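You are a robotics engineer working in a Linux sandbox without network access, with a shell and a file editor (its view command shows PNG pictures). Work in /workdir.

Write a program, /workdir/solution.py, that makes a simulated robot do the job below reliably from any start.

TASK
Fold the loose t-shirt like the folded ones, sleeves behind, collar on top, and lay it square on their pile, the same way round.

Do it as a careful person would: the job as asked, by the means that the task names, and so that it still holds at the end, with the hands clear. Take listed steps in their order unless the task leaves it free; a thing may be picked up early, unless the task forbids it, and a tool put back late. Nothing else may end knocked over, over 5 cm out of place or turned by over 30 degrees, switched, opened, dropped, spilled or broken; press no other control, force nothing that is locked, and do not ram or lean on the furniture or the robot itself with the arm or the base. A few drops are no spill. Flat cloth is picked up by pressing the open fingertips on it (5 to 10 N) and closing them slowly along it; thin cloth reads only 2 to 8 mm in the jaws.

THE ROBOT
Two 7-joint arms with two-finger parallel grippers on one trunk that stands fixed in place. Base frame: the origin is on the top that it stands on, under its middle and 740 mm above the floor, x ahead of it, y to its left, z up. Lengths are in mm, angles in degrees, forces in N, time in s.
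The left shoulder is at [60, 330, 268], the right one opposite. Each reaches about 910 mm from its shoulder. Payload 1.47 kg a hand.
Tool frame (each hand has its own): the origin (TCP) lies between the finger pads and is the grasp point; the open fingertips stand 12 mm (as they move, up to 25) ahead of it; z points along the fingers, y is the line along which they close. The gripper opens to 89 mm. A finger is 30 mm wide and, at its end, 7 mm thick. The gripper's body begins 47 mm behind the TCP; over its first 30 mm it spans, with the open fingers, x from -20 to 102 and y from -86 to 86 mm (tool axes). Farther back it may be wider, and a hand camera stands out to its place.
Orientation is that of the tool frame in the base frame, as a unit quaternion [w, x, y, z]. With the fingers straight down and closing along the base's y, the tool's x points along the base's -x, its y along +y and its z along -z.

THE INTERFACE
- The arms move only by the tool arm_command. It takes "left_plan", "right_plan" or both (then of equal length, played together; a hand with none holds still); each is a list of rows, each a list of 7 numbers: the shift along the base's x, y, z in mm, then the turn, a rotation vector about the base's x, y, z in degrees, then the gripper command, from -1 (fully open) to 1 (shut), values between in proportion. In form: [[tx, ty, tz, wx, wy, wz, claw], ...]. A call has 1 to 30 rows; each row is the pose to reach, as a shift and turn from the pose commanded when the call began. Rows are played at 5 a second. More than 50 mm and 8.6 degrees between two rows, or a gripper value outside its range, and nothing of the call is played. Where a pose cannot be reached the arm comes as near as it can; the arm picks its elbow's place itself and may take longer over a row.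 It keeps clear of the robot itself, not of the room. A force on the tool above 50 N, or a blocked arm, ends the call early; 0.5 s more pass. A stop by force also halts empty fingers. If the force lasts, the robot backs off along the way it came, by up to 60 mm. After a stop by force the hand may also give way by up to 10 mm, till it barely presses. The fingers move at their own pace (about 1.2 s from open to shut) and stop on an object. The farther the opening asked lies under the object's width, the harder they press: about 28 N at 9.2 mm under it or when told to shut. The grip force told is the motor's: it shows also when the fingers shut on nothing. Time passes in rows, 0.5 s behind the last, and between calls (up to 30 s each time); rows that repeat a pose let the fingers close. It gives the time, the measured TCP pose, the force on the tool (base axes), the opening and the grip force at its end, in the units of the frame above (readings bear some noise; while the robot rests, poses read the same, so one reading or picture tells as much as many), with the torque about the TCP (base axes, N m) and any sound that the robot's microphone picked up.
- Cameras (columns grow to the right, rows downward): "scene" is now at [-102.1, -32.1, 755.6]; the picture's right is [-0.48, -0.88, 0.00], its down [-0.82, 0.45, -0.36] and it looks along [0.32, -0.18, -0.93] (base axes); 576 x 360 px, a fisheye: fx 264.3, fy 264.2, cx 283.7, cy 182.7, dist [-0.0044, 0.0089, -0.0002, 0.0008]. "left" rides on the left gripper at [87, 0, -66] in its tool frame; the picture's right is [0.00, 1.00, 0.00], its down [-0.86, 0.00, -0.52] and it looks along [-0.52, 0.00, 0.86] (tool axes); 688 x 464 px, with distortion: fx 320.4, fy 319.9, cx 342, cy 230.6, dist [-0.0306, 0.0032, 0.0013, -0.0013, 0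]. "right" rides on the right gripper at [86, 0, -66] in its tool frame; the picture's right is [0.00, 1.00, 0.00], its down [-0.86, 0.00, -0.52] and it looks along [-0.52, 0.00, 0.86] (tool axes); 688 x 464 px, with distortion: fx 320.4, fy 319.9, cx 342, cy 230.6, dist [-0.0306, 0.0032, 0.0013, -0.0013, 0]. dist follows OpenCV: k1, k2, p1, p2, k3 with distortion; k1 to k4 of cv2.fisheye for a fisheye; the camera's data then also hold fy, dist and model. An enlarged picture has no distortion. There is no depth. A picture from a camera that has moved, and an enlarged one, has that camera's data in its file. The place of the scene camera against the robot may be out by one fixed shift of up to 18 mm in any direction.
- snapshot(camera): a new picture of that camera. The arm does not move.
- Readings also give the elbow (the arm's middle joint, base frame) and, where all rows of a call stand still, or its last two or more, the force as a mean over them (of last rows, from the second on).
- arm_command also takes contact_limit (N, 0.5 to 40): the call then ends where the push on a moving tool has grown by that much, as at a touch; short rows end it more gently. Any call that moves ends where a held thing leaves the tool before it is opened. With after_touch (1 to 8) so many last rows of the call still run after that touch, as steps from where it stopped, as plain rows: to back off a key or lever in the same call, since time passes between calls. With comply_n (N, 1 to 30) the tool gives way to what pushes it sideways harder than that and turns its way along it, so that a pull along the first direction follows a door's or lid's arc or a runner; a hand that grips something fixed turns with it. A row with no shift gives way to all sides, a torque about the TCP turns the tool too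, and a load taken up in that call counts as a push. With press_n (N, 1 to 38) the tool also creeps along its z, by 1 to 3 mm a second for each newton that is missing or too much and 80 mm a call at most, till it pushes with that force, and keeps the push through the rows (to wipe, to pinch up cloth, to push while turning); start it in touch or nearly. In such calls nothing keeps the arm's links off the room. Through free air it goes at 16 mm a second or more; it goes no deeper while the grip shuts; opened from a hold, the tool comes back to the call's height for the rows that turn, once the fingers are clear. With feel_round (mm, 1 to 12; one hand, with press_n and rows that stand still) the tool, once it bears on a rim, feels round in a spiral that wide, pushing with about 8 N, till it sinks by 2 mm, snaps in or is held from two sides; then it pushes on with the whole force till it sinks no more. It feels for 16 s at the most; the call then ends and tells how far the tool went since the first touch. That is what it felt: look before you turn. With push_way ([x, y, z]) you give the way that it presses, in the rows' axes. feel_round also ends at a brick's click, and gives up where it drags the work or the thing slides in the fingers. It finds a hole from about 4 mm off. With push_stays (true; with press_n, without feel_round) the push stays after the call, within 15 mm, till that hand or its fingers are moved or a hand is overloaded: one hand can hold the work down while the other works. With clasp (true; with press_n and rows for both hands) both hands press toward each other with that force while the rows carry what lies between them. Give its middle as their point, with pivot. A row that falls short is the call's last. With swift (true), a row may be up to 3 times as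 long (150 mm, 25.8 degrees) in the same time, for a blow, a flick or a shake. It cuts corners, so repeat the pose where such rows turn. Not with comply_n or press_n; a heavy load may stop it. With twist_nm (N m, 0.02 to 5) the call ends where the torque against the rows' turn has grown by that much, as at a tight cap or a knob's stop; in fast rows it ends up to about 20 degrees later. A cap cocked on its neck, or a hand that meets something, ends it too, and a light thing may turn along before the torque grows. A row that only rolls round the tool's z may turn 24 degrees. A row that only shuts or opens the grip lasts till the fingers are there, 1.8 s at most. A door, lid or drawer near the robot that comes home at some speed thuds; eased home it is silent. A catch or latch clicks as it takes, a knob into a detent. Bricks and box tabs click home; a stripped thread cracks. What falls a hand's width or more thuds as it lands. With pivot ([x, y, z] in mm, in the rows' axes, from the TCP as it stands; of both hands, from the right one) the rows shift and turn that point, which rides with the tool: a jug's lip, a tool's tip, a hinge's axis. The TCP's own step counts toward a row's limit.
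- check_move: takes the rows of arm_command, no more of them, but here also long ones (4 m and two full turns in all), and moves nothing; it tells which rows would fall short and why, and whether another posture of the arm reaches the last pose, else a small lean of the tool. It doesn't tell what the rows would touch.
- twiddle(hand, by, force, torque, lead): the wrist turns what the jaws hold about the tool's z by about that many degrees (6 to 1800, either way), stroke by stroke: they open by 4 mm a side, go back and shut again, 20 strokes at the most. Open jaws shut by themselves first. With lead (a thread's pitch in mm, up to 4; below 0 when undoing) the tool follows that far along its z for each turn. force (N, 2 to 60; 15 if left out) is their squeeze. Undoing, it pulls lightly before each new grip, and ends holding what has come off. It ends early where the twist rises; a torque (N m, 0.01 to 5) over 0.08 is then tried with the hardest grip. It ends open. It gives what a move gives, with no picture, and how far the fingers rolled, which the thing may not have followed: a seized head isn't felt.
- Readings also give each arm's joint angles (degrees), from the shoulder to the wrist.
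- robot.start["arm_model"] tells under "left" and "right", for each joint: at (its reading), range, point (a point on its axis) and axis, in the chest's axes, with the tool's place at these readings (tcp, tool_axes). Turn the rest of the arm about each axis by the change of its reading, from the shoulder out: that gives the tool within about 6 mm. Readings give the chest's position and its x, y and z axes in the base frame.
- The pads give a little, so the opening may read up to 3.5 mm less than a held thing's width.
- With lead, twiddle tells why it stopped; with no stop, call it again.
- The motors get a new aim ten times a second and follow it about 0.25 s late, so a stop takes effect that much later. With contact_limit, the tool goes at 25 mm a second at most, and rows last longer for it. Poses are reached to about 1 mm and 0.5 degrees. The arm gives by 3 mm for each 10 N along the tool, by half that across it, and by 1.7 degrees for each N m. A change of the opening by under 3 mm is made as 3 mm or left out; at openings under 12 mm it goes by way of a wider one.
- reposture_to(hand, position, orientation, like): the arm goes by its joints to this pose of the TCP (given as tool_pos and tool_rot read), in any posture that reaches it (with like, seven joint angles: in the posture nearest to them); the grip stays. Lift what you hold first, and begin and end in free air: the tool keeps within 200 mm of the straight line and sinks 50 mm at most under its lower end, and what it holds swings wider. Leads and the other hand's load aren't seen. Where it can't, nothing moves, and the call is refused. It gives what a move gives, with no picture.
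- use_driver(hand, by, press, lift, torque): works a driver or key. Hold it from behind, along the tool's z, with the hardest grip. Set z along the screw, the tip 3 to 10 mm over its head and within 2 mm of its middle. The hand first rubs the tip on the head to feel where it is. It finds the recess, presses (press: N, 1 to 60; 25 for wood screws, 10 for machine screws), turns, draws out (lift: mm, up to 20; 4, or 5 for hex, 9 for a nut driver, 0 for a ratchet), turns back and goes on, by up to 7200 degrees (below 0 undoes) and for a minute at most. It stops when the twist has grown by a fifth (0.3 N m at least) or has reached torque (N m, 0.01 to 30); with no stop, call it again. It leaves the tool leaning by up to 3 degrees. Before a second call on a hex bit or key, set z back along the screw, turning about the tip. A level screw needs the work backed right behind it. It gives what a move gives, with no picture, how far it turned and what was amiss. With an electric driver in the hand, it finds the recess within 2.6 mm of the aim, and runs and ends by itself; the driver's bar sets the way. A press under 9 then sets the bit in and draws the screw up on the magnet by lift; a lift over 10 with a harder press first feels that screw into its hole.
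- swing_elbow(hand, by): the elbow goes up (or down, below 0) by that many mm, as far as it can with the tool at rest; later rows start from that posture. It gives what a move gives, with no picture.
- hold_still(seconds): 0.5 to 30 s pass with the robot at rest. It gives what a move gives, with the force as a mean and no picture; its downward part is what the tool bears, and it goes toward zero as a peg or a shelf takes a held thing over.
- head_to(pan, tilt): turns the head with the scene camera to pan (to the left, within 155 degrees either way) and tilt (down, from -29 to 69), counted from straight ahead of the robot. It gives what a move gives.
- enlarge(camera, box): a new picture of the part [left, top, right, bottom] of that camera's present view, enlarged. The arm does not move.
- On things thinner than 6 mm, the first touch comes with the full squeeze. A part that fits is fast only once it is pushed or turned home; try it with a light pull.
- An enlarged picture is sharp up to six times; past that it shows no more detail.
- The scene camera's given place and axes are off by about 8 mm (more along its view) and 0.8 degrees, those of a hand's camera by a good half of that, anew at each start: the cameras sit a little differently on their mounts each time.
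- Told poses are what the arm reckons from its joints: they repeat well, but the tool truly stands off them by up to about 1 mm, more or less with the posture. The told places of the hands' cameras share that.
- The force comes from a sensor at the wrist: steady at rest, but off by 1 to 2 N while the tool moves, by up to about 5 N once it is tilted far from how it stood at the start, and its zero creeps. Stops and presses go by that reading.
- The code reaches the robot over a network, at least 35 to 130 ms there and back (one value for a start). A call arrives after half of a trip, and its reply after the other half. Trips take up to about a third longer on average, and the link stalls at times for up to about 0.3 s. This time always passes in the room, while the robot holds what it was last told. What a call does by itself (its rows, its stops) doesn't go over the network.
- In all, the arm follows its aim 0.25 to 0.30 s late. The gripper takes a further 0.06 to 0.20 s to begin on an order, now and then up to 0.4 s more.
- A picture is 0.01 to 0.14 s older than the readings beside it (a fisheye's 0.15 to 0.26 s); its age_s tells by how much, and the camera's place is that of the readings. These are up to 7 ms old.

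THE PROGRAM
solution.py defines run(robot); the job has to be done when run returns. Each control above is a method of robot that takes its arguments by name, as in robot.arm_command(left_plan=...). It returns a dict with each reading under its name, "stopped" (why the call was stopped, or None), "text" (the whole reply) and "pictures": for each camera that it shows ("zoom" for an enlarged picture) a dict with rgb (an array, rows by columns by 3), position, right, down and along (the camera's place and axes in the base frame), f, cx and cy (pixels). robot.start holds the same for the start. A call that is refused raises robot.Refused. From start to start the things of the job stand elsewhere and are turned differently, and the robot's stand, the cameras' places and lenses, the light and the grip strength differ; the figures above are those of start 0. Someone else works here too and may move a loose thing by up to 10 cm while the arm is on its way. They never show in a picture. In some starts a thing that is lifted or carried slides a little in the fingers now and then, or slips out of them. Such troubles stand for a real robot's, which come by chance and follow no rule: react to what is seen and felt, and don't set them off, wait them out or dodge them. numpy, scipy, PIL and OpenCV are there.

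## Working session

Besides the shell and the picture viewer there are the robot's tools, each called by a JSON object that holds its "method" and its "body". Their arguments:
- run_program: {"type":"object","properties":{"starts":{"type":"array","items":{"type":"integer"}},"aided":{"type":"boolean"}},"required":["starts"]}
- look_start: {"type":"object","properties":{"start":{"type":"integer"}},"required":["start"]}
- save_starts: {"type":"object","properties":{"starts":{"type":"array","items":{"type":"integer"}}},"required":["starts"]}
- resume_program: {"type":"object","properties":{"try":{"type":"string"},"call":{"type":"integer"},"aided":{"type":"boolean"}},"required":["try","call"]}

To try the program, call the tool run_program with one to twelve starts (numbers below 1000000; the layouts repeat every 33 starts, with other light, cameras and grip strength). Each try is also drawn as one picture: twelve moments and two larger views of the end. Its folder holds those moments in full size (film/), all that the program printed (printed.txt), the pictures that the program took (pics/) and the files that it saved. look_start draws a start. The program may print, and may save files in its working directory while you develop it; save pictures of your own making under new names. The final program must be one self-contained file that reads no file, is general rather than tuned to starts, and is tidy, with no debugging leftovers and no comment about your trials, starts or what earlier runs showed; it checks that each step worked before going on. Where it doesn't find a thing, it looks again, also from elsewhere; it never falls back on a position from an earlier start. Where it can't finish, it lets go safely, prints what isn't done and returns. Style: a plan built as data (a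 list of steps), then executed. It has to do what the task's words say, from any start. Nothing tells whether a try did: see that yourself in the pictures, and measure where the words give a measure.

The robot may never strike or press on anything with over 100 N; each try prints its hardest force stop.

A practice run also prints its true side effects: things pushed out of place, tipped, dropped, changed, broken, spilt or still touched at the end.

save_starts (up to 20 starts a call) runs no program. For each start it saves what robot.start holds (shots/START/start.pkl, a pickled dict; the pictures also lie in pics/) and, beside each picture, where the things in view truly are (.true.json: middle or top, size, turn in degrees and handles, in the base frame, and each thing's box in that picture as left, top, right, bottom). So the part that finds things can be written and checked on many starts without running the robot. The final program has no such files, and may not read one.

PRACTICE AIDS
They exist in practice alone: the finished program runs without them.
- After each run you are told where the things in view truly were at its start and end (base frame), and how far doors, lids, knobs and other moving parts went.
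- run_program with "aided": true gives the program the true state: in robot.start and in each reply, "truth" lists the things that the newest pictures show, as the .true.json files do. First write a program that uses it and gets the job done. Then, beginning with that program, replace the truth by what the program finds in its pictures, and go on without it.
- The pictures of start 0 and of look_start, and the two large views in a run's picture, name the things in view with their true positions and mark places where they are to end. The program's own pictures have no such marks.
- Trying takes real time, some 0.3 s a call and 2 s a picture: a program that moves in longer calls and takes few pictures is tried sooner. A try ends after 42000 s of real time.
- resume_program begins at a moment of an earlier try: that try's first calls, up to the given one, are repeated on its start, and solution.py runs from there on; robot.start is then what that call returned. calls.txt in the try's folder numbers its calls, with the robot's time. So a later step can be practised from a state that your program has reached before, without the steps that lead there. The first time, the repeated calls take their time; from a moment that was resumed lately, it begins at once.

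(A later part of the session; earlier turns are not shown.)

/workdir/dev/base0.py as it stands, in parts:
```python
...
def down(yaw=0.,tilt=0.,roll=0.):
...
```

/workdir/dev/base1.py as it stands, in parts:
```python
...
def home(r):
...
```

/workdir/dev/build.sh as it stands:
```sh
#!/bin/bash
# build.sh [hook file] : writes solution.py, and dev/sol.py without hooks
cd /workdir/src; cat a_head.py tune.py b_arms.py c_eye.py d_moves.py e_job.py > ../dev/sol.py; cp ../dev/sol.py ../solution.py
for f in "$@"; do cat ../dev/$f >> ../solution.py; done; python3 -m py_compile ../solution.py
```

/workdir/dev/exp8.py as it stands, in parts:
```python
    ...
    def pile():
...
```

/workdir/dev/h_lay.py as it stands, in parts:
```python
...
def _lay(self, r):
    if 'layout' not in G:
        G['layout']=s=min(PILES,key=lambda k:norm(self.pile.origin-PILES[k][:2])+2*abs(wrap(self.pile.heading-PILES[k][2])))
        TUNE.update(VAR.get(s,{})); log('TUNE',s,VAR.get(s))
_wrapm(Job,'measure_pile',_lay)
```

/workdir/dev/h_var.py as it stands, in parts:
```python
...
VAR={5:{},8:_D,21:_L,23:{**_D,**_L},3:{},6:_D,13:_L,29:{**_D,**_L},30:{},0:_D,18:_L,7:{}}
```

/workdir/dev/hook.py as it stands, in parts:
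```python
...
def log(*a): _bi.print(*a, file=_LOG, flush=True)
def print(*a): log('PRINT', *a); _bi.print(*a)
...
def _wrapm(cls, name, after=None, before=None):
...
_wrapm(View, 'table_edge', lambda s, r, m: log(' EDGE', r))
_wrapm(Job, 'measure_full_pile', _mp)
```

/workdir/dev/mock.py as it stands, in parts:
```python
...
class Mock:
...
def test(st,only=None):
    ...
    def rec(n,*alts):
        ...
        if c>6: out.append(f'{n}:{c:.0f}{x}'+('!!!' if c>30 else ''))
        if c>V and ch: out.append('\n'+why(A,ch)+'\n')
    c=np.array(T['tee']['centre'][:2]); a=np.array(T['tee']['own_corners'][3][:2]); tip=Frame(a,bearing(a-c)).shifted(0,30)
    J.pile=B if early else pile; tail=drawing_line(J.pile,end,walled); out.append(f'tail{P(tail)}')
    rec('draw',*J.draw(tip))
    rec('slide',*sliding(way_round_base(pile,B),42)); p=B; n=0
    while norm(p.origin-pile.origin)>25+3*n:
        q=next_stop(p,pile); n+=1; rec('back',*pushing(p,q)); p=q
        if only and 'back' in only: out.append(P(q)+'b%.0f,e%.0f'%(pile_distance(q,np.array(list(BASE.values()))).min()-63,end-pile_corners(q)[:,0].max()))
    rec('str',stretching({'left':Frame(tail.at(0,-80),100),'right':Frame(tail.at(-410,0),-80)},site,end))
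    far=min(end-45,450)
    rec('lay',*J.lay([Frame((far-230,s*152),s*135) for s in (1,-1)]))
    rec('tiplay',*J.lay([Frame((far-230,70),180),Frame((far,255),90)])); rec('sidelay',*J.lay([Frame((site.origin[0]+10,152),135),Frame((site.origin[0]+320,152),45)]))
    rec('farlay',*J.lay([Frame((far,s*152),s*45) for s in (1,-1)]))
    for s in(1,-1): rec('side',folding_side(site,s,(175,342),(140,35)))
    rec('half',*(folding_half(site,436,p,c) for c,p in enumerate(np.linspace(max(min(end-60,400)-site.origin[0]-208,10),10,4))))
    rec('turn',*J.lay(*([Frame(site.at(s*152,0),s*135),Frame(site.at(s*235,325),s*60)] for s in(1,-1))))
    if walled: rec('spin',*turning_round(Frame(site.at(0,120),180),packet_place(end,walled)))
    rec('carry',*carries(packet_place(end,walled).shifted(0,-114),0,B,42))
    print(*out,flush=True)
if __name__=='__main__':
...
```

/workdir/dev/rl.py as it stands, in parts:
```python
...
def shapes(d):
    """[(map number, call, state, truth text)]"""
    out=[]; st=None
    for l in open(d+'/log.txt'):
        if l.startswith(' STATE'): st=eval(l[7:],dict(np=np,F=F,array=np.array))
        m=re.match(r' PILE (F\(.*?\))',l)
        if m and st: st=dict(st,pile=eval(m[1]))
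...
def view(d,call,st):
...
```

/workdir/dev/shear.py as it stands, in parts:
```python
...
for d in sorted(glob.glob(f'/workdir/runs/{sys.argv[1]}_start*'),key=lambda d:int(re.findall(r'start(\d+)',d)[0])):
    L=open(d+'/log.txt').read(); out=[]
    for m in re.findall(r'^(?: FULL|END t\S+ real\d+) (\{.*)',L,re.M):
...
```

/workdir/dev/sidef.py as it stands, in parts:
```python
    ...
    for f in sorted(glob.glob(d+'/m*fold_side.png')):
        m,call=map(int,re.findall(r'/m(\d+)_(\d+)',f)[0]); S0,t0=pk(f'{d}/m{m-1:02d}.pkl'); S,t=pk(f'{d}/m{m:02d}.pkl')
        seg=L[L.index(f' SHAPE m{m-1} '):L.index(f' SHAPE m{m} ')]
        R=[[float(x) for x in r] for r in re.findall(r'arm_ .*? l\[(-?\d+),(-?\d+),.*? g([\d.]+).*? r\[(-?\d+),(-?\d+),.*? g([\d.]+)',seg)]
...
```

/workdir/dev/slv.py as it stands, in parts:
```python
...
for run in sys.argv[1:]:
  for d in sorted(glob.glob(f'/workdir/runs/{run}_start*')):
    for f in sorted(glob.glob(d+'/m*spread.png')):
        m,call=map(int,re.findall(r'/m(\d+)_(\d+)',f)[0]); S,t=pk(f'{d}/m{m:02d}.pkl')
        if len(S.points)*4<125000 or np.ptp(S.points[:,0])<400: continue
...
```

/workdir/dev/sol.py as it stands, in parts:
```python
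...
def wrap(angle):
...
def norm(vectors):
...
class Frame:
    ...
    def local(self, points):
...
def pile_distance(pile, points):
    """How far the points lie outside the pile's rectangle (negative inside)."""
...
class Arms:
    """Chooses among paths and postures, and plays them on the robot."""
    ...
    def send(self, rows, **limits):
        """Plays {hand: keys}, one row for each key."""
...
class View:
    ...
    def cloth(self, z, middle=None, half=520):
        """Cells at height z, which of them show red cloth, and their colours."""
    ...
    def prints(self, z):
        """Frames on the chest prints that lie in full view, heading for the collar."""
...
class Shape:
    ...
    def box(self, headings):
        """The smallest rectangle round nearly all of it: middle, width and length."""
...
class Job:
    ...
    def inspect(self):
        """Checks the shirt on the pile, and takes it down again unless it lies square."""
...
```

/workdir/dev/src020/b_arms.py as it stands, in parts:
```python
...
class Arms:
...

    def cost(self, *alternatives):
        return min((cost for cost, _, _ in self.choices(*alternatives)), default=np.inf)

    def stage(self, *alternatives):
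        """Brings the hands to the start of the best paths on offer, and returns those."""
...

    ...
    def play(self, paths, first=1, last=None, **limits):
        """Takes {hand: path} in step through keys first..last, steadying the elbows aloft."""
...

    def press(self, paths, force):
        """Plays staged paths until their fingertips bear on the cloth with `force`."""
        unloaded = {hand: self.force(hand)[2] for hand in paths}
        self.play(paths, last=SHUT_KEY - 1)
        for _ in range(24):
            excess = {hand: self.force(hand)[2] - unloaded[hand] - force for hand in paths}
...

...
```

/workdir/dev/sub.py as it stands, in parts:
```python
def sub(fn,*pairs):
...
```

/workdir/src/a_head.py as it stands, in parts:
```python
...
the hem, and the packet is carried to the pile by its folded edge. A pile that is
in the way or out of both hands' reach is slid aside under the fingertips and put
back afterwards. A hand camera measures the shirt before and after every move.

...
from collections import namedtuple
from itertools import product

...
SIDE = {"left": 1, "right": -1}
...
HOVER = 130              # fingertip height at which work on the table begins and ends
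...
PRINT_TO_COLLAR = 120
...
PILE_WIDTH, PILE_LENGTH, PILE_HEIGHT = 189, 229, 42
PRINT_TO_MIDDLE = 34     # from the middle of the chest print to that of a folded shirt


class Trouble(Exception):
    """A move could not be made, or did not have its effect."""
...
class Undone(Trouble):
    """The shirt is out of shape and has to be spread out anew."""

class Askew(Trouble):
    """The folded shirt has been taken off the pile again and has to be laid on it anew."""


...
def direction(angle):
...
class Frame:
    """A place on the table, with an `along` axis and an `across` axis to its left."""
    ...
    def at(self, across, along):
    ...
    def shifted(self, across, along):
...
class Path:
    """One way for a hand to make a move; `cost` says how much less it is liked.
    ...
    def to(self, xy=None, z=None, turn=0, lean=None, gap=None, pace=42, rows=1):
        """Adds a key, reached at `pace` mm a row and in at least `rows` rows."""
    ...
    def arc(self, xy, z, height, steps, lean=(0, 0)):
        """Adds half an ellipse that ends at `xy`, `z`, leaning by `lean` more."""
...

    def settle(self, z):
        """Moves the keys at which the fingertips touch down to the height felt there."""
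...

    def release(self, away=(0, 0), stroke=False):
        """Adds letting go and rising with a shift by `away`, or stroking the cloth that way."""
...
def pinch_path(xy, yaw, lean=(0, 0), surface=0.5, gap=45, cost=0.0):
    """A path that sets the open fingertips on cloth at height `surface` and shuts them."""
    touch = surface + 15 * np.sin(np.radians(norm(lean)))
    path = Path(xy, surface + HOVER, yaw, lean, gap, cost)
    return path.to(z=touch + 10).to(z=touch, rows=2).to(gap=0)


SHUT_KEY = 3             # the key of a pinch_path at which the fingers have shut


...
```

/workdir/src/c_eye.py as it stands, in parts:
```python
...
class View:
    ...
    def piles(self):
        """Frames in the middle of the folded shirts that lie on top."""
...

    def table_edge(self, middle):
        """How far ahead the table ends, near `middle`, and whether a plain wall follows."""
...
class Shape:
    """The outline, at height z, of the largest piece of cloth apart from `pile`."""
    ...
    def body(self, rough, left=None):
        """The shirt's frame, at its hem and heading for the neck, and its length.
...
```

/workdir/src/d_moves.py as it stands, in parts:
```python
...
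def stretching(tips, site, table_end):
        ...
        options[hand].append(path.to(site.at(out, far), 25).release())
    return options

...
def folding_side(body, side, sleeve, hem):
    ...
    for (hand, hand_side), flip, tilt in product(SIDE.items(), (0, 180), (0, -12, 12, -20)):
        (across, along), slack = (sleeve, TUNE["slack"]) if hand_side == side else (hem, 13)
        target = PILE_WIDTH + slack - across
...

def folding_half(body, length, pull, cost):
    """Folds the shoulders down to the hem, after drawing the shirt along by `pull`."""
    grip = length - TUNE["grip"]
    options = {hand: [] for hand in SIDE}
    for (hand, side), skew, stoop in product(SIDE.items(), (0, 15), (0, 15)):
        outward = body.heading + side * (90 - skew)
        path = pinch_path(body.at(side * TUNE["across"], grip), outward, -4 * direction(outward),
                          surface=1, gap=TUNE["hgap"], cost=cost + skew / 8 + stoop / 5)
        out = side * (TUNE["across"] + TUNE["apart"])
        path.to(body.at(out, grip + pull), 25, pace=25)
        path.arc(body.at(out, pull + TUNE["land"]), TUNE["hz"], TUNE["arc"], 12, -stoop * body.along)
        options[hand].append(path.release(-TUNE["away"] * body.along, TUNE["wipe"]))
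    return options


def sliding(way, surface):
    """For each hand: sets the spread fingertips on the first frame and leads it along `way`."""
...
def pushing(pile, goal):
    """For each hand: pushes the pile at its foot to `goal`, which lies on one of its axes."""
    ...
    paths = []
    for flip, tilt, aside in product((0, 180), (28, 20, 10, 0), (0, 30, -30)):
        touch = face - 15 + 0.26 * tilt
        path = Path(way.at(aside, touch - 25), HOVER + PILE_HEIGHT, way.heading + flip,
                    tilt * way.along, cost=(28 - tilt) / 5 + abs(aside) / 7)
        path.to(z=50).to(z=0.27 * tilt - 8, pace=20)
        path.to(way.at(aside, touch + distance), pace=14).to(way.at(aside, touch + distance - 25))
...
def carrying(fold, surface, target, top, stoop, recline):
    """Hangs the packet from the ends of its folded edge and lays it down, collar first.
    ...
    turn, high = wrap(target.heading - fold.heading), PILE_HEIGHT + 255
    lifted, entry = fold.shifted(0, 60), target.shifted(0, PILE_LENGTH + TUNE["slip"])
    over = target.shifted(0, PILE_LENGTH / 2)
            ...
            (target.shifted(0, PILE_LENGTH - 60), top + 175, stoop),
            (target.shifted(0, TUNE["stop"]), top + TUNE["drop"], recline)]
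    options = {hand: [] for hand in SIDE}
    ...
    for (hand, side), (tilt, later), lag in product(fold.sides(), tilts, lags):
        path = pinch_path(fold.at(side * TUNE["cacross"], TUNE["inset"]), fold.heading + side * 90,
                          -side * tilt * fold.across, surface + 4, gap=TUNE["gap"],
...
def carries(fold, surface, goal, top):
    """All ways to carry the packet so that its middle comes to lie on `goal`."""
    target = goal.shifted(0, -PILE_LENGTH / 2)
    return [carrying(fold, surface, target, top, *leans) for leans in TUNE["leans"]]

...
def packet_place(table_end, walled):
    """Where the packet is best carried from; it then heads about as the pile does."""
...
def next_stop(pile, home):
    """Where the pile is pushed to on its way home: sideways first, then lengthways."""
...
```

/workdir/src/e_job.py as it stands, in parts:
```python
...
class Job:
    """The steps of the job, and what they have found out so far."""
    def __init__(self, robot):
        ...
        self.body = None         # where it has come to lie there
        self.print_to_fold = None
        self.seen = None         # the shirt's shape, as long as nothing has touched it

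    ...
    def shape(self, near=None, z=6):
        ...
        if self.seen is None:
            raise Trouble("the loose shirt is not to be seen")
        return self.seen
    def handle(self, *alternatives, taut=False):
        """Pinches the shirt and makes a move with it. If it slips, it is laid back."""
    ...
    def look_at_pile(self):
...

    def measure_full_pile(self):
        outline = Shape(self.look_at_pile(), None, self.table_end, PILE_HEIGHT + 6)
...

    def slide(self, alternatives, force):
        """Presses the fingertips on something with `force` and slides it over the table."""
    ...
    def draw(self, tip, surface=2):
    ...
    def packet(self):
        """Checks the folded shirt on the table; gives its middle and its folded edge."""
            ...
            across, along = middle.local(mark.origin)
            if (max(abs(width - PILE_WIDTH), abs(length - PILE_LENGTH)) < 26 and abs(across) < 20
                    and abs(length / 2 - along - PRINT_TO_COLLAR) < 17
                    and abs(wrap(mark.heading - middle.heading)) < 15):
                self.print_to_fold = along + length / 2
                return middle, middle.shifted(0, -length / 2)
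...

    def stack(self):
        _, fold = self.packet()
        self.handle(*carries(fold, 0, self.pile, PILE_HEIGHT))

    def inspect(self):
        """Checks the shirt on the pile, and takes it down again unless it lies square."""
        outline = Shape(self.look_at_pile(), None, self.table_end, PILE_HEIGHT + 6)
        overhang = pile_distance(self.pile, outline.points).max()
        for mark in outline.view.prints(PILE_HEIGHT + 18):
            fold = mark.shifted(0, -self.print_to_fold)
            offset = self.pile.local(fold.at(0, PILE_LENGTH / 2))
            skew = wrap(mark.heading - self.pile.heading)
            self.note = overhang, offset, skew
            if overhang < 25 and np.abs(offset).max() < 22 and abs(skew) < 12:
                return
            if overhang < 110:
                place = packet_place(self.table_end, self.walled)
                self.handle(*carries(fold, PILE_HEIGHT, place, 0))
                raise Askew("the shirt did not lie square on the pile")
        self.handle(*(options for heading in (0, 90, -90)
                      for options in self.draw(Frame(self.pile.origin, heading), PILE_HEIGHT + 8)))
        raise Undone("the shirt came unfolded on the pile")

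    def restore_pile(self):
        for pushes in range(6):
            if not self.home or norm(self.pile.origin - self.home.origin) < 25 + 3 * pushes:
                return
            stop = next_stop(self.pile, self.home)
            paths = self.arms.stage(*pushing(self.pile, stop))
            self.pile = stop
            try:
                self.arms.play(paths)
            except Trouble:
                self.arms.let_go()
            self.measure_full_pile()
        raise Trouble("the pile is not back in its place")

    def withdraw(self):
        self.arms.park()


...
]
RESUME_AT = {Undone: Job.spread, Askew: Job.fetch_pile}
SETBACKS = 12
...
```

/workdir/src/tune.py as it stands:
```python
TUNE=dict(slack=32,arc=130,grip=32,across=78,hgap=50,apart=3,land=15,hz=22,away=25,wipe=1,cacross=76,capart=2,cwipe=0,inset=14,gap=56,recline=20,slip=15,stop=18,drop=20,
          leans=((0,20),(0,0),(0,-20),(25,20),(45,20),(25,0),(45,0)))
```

View /workdir/view/a.png

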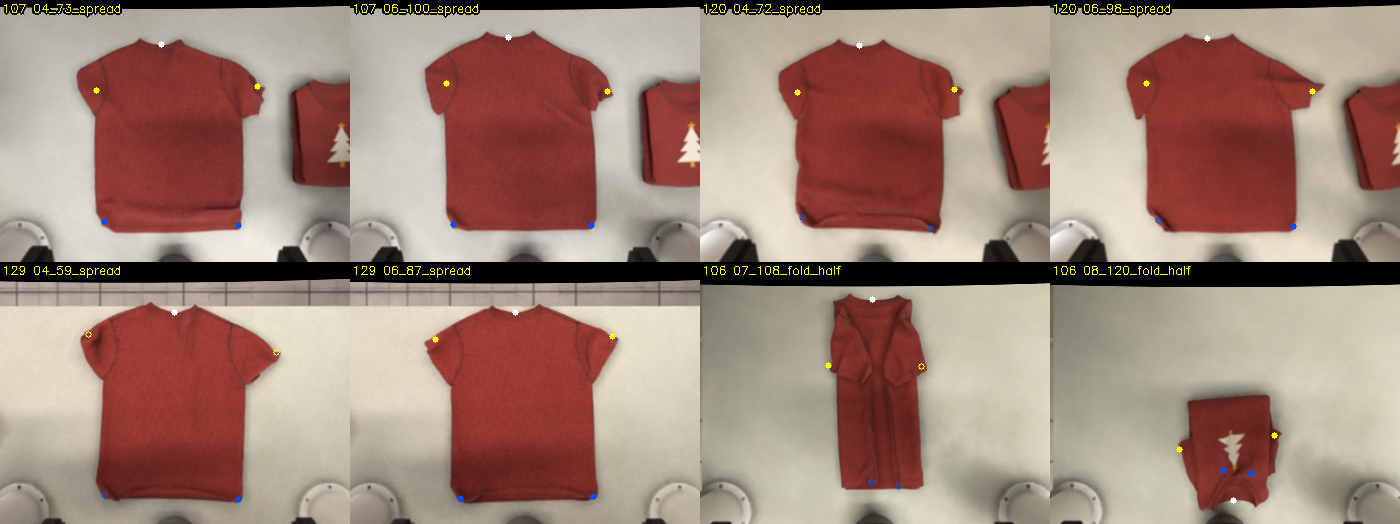

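```bash
cd /workdir/dev && cat > insp.py <<'E'
import sys; from rl import *
ims=[]
for run in sys.argv[1:]:
  for d in sorted(glob.glob(f'/workdir/runs/{run}_start*')):
    L=open(d+'/log.txt').read()
    for f in sorted(glob.glob(d+'/m*inspect.png')):
        m=int(re.findall(r'/m(\d+)_',f)[0]); S,t=pk(f'{d}/m{m:02d}.pkl',52); i=L.index(f' SHAPE m{m} '); P=eval(re.findall(r' PILE (F\(.*?\))',L[:i])[-1])
        S0,_=pk(f'{d}/m{m-1:02d}.pkl'); k0=S0.view.prints(20); k0=min(k0,key=lambda k:norm(k.origin-S0.middle)); B0,w0,l0=S0.box(k0.heading+np.arange(-30,31))
        B,w,l=S.box(P.heading+np.arange(-20,21)); a,b=B.local(S.points); out=max((abs(a)-w/2).max(),(abs(b)-l/2).max())
        c,mask,col=S.view.cloth(60,P.origin,150); a,b=P.local(c); R=ndimage.binary_erosion(mask,iterations=5)&(abs(a)<80)&(b>-70)&(b<45)
        g=ndimage.gaussian_gradient_magnitude(np.log(col[...,0]+5),1.2); ims.append(np.clip(g*R*5000,0,255).astype(np.uint8)[::-1,::-1])
        k=S.view.prints(60); q=P.local(np.array(t['corners'])[:,:2])
        print(d[14:].replace('start',''),'pkt %.0fx%.0f'%(w0,l0),np.round(B0.local(k0.origin)),'| box %.0fx%.0f'%(w,l),np.round(P.local(B.origin)),'%.0f'%wrap(B.heading-P.heading),'out %.0f over %.0f'%(out,pile_distance(P,S.points).max()),'print',k and (np.round(P.local(k[0].origin)).tolist(),round(wrap(k[0].heading-P.heading))),'rough',(np.percentile(g[R],[50,90,98])*1000).round(),'true',np.sort(q[0]).round(),np.sort(q[1]).round())
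ims+=[ims[0]*0]*(-len(ims)%7); cv2.imwrite('/workdir/view/a.png',np.vstack([np.hstack(ims[i:i+7]) for i in range(0,len(ims),7)]))
E
python3 insp.py 018 020 021 | sed 's/\.0//g;s/\. / /g;s/\.\]/]/g;s/  */ /g'
```

```text
018_10 pkt 185x221 [ -4 -13] | box 193x232 [ -6 -12] -1 out 13 over 17 print ([-6, -34], 2) rough [11 36 65] true [-106 -76 66 98] [-123 -107 78 102]
018_17 pkt 181x222 [-4 -8] | box 190x228 [ 3 -8] -1 out 9 over 10 print ([7, -17], 4) rough [ 9 18 23] true [-84 -80 99 104] [-111 -110 82 100]
018_24 pkt 192x233 [-1 -4] | box 189x231 [ 3 -11] 1 out 12 over 15 print ([-3, -16], 1) rough [10 18 23] true [-87 -79 92 99] [-119 -108 91 100]
018_27 pkt 183x225 [-8 -2] | box 188x230 [-9 -8] -4 out 12 over 19 print ([-8, -15], 2) rough [10 20 27] true [-108 -88 81 85] [-117 -115 94 96]
018_5 pkt 194x219 [-19 -9] | box 198x230 [ -2 -13] -1 out 17 over 18 print ([-17, -28], -2) rough [11 40 61] true [-100 -93 58 92] [-123 -121 92 98]
018_9 pkt 181x229 [ 2 -2] | box 189x230 [ 4 -3] 3 out 7 over 11 print ([11, -11], 6) rough [11 21 27] true [-90 -80 89 106] [-110 -109 86 115]
020_2 pkt 184x226 [-1 -2] | box 193x228 [ 3 -8] 0 out 10 over 12 print ([2, -14], 4) rough [ 8 15 20] true [-92 -87 95 97] [-113 -107 93 96]
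021_102 pkt 185x230 [ 1 -4] | box 194x235 [ 0 -6] -1 out 11 over 11 print ([4, -14], 4) rough [ 9 17 22] true [-96 -88 91 97] [-116 -114 98 111]
021_104 pkt 174x242 [ 1 -7] | box 185x242 [ 2 -3] -1 out 8 over 12 print ([2, -9], 1) rough [11 20 28] true [-93 -82 91 95] [-120 -115 109 114]
021_105 pkt 179x246 [ 0 11] | box 189x242 [-1 -3] -1 out 11 over 13 print ([1, 9], 4) rough [ 9 16 21] true [-90 -89 87 96] [-118 -115 109 118]
021_106 pkt 190x229 [ 4 -8] | box 181x238 [ 3 -9] 0 out 11 over 16 print ([5, -19], 5) rough [10 19 26] true [-85 -83 87 88] [-120 -112 94 112]
021_107 pkt 181x223 [-0 -2] | box 197x240 [-2 -9] -2 out 12 over 16 print ([4, -21], 2) rough [10 19 27] true [-103 -84 86 91] [-121 -119 92 106]
021_112 pkt 176x226 [-1 -6] | box 187x229 [-2 -6] -1 out 9 over 9 print ([-7, -10], 0) rough [ 9 16 20] true [-98 -88 86 87] [-114 -112 92 100]
021_117 pkt 175x211 [ 2 -7] | box 190x224 [ 1 -13] 0 out 11 over 12 print ([7, -29], 3) rough [ 9 17 25] true [-95 -82 91 101] [-119 -114 82 89]
021_120 pkt 188x214 [-9 -9] | box 196x226 [ -5 -14] -1 out 11 over 15 print ([-4, -27], 1) rough [10 19 30] true [-103 -96 85 88] [-114 -113 91 98]
021_122 pkt 177x232 [ -0 -10] | box 194x237 [-1 -8] -1 out 15 over 15 print ([-1, -17], 2) rough [10 18 22] true [-104 -87 89 91] [-118 -115 96 104]
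021_128 pkt 185x237 [-3 2] | box 183x240 [-3 -4] 1 out 10 over 11 print ([-10, 0], 0) rough [ 9 16 21] true [-95 -90 84 91] [-114 -107 108 110]
021_129 pkt 178x224 [ 2 -0] | box 192x233 [ 0 -7] 0 out 8 over 11 print ([6, -10], 3) rough [ 9 16 20] true [-98 -93 92 100] [-114 -112 92 100]
021_99 pkt 182x249 [-1 5] | box 194x241 [-2 -1] 0 out 8 over 14 print ([-3, 7], 3) rough [ 8 15 20] true [-100 -88 87 98] [-113 -112 107 121]
```

```bash
cd /workdir/dev && cp -r ../src src021 && python3 - <<'E'
from sub import sub
sub('src/a_head.py',
('''in the way or out of both hands' reach is slid aside under the fingertips and put
back afterwards.''','''in the way or out of both hands' reach is slid aside under the fingertips and pushed
back afterwards.'''),
("PRINT_TO_MIDDLE = 34     # from the middle of the chest print to that of a folded shirt\n",
"PRINT_TO_MIDDLE = 34     # from the middle of the chest print to that of the pile\nPACKET_LENGTH = 237      # before it is carried, which draws it together a little\n"),
('''class Askew(Trouble):''','''class Lost(Trouble):
    """The shirt is not on the table, so it has to be looked for on the pile."""


class Askew(Trouble):'''),
('''    path = Path(xy, surface + HOVER, yaw, lean, gap, cost)
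    return path.to(z=touch + 10).to(z=touch, rows=2).to(gap=0)


SHUT_KEY = 3             # the key of a pinch_path at which the fingers have shut
''','''    return Path(xy, surface + HOVER, yaw, lean, gap, cost).down(touch).to(gap=0)


DOWN_KEY = 2             # the key at which a path has come down
SHUT_KEY = 3             # the key of a pinch_path at which the fingers have shut
'''),
('''    def settle(self, z):''','''    def down(self, z):
        """Adds coming down to z, in two parts: the second could meet the pile."""
        return self.to(z=max(z, PILE_HEIGHT) + 10).to(z=z, pace=5)

    def settle(self, z):'''))
sub('src/b_arms.py',
('''    def press(self, paths, force):''','''    def descend(self, paths):
        """Brings staged paths down, stopping gently at a touch. False if there was one."""
        self.play(paths, last=DOWN_KEY - 1)
        self.play(paths, DOWN_KEY, DOWN_KEY, contact_limit=15)
        return not self.reading["stopped"]

    def press(self, paths, force):'''),
('''        self.play(paths, last=SHUT_KEY - 1)
        for _ in range(24):''','''        self.descend(paths)
        for _ in range(30):'''),
('''    def cost(self, *alternatives):''','''    def stage(''',''))
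sub('src/c_eye.py',
('''    def table_edge(self, middle):''','''    def creased(self, pile):
        """Whether the shading of the top shirt changes anywhere by more than its grain."""
        cells, mask, colours = self.cloth(STACK_HEIGHT, pile.origin, 150)
        across, along = pile.local(cells)
        plain = (ndimage.binary_erosion(mask, iterations=5)
                 & (abs(across) < 80) & (along > -70) & (along < 45))
        slopes = ndimage.gaussian_gradient_magnitude(np.log(colours[..., 0] + 5), 1.2)[plain]
        return not plain.any() or np.percentile(slopes, 98) > max(4 * np.median(slopes), 0.04)

    def table_edge(self, middle):'''))
sub('src/a_head.py',("PRINT_TO_MIDDLE = 34 ","STACK_HEIGHT = 58        # of the pile with this shirt on it\nPRINT_TO_MIDDLE = 34 "))
sub('src/d_moves.py',
('TUNE["slack"]','32'),
('def folding_half(','def sliding(','''def folding_half(body, length, pull, cost):
    """Folds the shoulders down to the hem, after drawing the shirt along by `pull`."""
    grip = length - 40
    options = {hand: [] for hand in SIDE}
    for (hand, side), skew, stoop in product(SIDE.items(), (0, 15), (0, 15)):
        outward = body.heading + side * (90 - skew)
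        path = pinch_path(body.at(side * 78, grip), outward, -4 * direction(outward),
                          surface=1, gap=66, cost=cost + skew / 8 + stoop / 5)
        path.to(body.at(side * 81, grip + pull), 25, pace=25)
        path.arc(body.at(side * 81, pull + 17), 22, 120, 12, -stoop * body.along)
        options[hand].append(path.release(-25 * body.along, stroke=True))
    return options


'''),
("        path.to(z=touch + 10).to(z=touch, rows=2)\n","        path.down(touch)\n"),
("(28, 20, 10, 0), (0, 30, -30)","(18, 26, 10, 0), (0, 30, -30)"),
("cost=(28 - tilt) / 5","cost=abs(tilt - 18) / 3"),
("path.to(z=50).to(z=0.27 * tilt - 8, pace=20)","path.down(0.27 * tilt - 10)"),
('TUNE["slip"]','15'),('TUNE["stop"]), top + TUNE["drop"]','18), top + 20'),
('''        path = pinch_path(fold.at(side * TUNE''','''    return options''','''        cost = (abs(tilt - 4) / 8 + abs(later - tilt) / 12 + lag * abs(turn) / 10
                + stoop / 60 + abs(recline - 20) / 25)
        path = pinch_path(fold.at(side * 76, 14), fold.heading + side * 90,
                          -side * tilt * fold.across, surface + 4, gap=56, cost=cost)
        heading = fold.heading
        for (place, z, lean), slant in zip(way, np.interp(range(9), (1, 4), (tilt, later))):
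            path.to(place.at(side * 78, 0), z, (1 - lag) * wrap(place.heading - heading),
                    lean * place.along - side * slant * place.across, pace=25)
            heading = place.heading
        options[hand].append(path.release(-max(recline, 15) * target.along))
'''),
('''    return [carrying(fold, surface, target, top, *leans) for leans in TUNE["leans"]]''',
'''    leans = (0, 20), (0, 0), (0, -20), (25, 20), (45, 20), (25, 0), (45, 0)
    return [carrying(fold, surface, target, top, stoop, recline) for stoop, recline in leans]'''))
sub('src/e_job.py',
("        self.print_to_fold = None\n","        self.print_to_fold = PACKET_LENGTH - PRINT_TO_COLLAR\n        self.leeway = 1          # scales what passes as neat; grows with every rejection\n"),
('raise Trouble("the loose shirt is not to be seen")','raise Lost("the loose shirt is not to be seen")'),
('    def measure_full_pile(','    def slide(','''    def stack_outline(self):
        return Shape(self.look_at_pile(), None, self.table_end, STACK_HEIGHT - 8)

    def neat(self, *measures):
        """Whether every (deviation, limit) keeps within its limit."""
        if all(abs(deviation) < limit * self.leeway for deviation, limit in measures):
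            return True
        self.leeway += 0.08
        return False

'''),
('''            if (max(abs(width - PILE_WIDTH), abs(length''','''                self.print_to_fold = along''',
'''            if self.neat((width - PILE_WIDTH, 20), (length - PACKET_LENGTH, 16), (across, 14),
                         (length / 2 - along - PRINT_TO_COLLAR, 17),
                         (wrap(mark.heading - middle.heading), 15)):
'''),
('    def stack(self):','    def withdraw(','''    def stack(self):
        middle, fold = self.packet()
        goal = self.pile.shifted(0, PACKET_LENGTH / 2 + 1 - norm(middle.origin - fold.origin))
        self.handle(*carries(fold, 0, goal, PILE_HEIGHT))

    def inspect(self):
        """Checks the shirt on the pile, and takes it down again unless it lies square."""
        outline = self.stack_outline()
        if any(norm(top.origin - self.pile.origin) < 3 for top in outline.view.piles()):
            raise Undone("the shirt is not on the pile")
        overhang = pile_distance(self.pile, outline.points).max()
        for mark in outline.view.prints(STACK_HEIGHT):
            across, along = self.pile.local(mark.origin)
            if self.neat((overhang, 21), (across, 16), (along + 3, 20),
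                         (wrap(mark.heading - self.pile.heading), 10),
                         (outline.view.creased(self.pile), 0.85)):
                return
            if overhang < 110:
                fold = mark.shifted(0, -self.print_to_fold)
                place = packet_place(self.table_end, self.walled)
                self.handle(*carries(fold, PILE_HEIGHT, place, 0))
                raise Askew("the shirt did not lie square on the pile")
        self.handle(*(options for heading in (0, 90, -90)
                      for options in self.draw(Frame(self.pile.origin, heading), PILE_HEIGHT + 8)))
        raise Undone("the shirt came unfolded on the pile")

    def restore_pile(self):
        """Pushes the pile back until it is seen to stand where it stood."""
        if not self.home:
            return
        for pushes in range(6):
            self.pile, *size = self.stack_outline().box(self.pile.heading + np.arange(-40, 41))
            if norm(self.pile.origin - self.home.origin) < 25 + 3 * pushes:
                if max(np.subtract(size, (PILE_WIDTH, PILE_LENGTH))) > 35:
                    raise Trouble("the shirt has shifted on the pile")
                return
            stop = next_stop(self.pile, self.home)
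            paths = self.arms.stage(*pushing(self.pile, stop))
            if not self.arms.descend(paths):
                raise Trouble("something is in the fingers' way")
            self.pile = stop
            self.arms.play(paths, DOWN_KEY + 1)
        raise Trouble("the pile is not back in its place")

'''))
E
echo > ../src/tune.py; grep -n TUNE ../src/*
```

```text
(no output)
```

```bash
cd /workdir/dev && python3 - <<'E'
from sub import sub
sub('src/a_head.py',(".to(z=z, pace=5)",".to(z=z, rows=2)"))
sub('src/c_eye.py',('''    def creased(self, pile):
        """Whether the shading of the top shirt changes anywhere by more than its grain."""''','''    def roughness(self, pile):
        """The steepest shading on the pile's top shirt, as a multiple of its grain."""'''),
("return not plain.any() or np.percentile(slopes, 98) > max(4 * np.median(slopes), 0.04)","return np.percentile(slopes, 98) / max(np.median(slopes), 0.01) if plain.any() else np.inf"))
sub('src/e_job.py',("(outline.view.creased(self.pile), 0.85)","(outline.view.roughness(self.pile), 4)"),
('''                self.handle(*carries(fold, PILE_HEIGHT, place, 0))
                raise Askew("the shirt did not lie square on the pile")''','''                with suppress(NoWay):
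                    self.handle(*carries(fold, PILE_HEIGHT, place, 0))
                    raise Askew("the shirt did not lie square on the pile")'''),
("Askew: Job.fetch_pile}","Askew: Job.turn_round, Lost: Job.inspect}"))
sub('src/a_head.py',("from itertools","from contextlib import suppress\nfrom itertools"))
sub('dev/mock.py',("    print(*out,flush=True)","""    rec('down',*carries(B.shifted(0,-114),42,packet_place(end,walled),0)); J.pile=B
    rec('off',*(o for h in (0,90,-90) for o in J.draw(Frame(B.origin,h),50)))
    print(*out,flush=True)"""),("        if only and 'back' in only:","        if only==['back']:"))
sub('dev/hook.py',("_wrapm(Job, 'measure_full_pile', _mp)","_wrapm(Job, 'neat', lambda s, r, *m: log(' NEAT', r, np.array([x[0] for x in m], float), s.leeway))"))
sub('dev/h_lay.py',("TUNE.update(VAR.get(s,{})); ","G['fault']=list(VAR.get(s,[])); "))
E
time bash all.sh back half down off
```

```text
 0 (274,341)193>(315,355)188* site(55,0) tail(350,130)
 1 (321,390)170>(321,385)172 site(84,0) tail(370,150)
 2 (253,151)191>(315,355)188* site(84,0) tail(370,130)
 3 (198,157)189>(315,355)188* site(84,0) tail(370,130)
 4 (279,409)175>(315,385)175 site(84,0) tail(370,150)
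 5 (275,-282)357>(315,-345)357* site(115,0) tail(370,270) down:7/1.2/2.6
 6 (190,120)180>(315,340)180* site(84,0) tail(390,110) off:10ls
 7 (106,-542)359>(315,-385)359 site(87,0) tail(370,150) half:9/3.0/3.0 down:7/2.6/1.2
 8 (221,-165)2>(315,-343)2* site(115,0) tail(390,290)
 9 (166,545)157>(315,385)172 site(55,0) tail(350,190)
10 (285,-226)23>(315,-355)8* site(110,0) tail(370,270) half:7/3.0/3.0
11 (271,268)193>(315,355)188* site(55,0) tail(350,130)
12 (167,511)171>(315,385)172 site(55,0) tail(350,190)
13 (185,550)160>(315,385)172 site(55,0) tail(350,190)
14 (259,145)176>(315,347)176* site(84,0) tail(390,110) off:9ls
15 (169,523)198>(315,385)188 site(55,0) tail(350,190) down:inf!!!
16 (321,382)184>(321,382)184 site(84,0) tail(370,150) down:7/1.4
17 (318,222)161>(318,355)172* site(84,0) tail(370,130)
18 (275,258)152>(315,363)167* site(84,0) tail(370,130) down:7/1.9/1.8
19 (252,482)175>(315,385)175 site(84,0) tail(370,150)
20 (212,513)167>(315,385)172 site(84,0) tail(370,150)
21 (217,-117)27>(315,-361)12* site(111,0) tail(370,270) half:7/3.0/3.0 down:17/4.5s/1.2
22 (273,-402)347>(315,-385)352 site(110,0) tail(370,210) half:7/3.0/3.0 down:7/2.6/1.2
23 (219,-143)16>(315,-355)8* site(108,0) tail(370,270) half:7/3.0/3.0
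24 (300,341)158>(315,355)172* site(84,0) tail(370,130)
26 (295,279)179>(315,341)179* site(84,0) tail(390,110) off:10ls
27 (266,210)200>(315,355)188* site(55,0) tail(350,130)
28 (233,68)165>(315,355)172* site(84,0) tail(370,130) back:8l/2.7
29 (216,169)188>(315,355)188* site(55,0) tail(350,130)
30 (281,512)214>(315,385)199 site(84,0) tail(370,150) down:inf!!!
31 (237,141)171>(315,355)172* site(84,0) tail(370,130)
32 (265,154)160>(315,355)172* site(84,0) tail(370,130)
real	3m3.725s
user	5m28.834s
sys	0m1.053s
```

```bash
cd /workdir/dev && cat > h_fault.py <<'E'
# self-made faults, to practise the recoveries: (move, key, hands)
def _tag(name):
    f=globals()[name]
    def g(*a,**k):
        o=f(*a,**k)
        for ps in o.values():
            for p in ps: p.kind=name
        return o
    globals()[name]=g
for _n in 'drawing_out stretching laying_flat folding_side folding_half carrying'.split(): _tag(_n)
_play=Arms.play
def _fplay(self,paths,first=1,last=None,**k):
    F=G.get('fault'); kind=getattr(list(paths.values())[0],'kind',None)
    if F and first>SHUT_KEY and last is None and kind==F[0][0]:
        _,key,hands=F.pop(0)
        if key:
            hs=[h for h in paths if h[0] in hands]; log('FAULT',kind,key,hs)
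            _play(self,paths,first,key); self.send({h:[np.r_[self.aim[h][:6],g] for g in (30,30,30,0,0)] for h in hs})
            raise Trouble('it has left the tool (self-made)')
    return _play(self,paths,first,last,**k)
Arms.play=_fplay
_carries=carries
def carries(fold,surface,goal,top):
    F=G.get('fault')
    if F and F[0][0]=='miss': log('FAULT',F[0]); goal=goal.shifted(*F.pop(0)[1:])
    return _carries(fold,surface,goal,top)
_packet=Job.packet
def _fpacket(self):
    r=_packet(self); F=G.get('fault')
    if F and F[0][0]=='reject': log('FAULT',F.pop(0)); raise Undone('self-made')
    return r
Job.packet=_fpacket
E
cat > h_var.py <<'E'
G['limit']=9000
VAR={2:[('drawing_out',5,'lr'),('stretching',6,'r')],9:[('stretching',7,'l'),('miss',28,0)],10:[('laying_flat',8,'r')],11:[('laying_flat',7,'l')],
14:[('folding_side',0,''),('folding_side',7,'r')],16:[('folding_half',10,'l')],17:[('carrying',7,'r')],22:[('carrying',9,'lr')],
19:[('reject',)],5:[('miss',0,28)],20:[('carrying',8,'lr')],12:[('carrying',11,'l')]}
E
bash build.sh hook.py h_lay.py h_fault.py h_var.py
```

```text
(no output)
```

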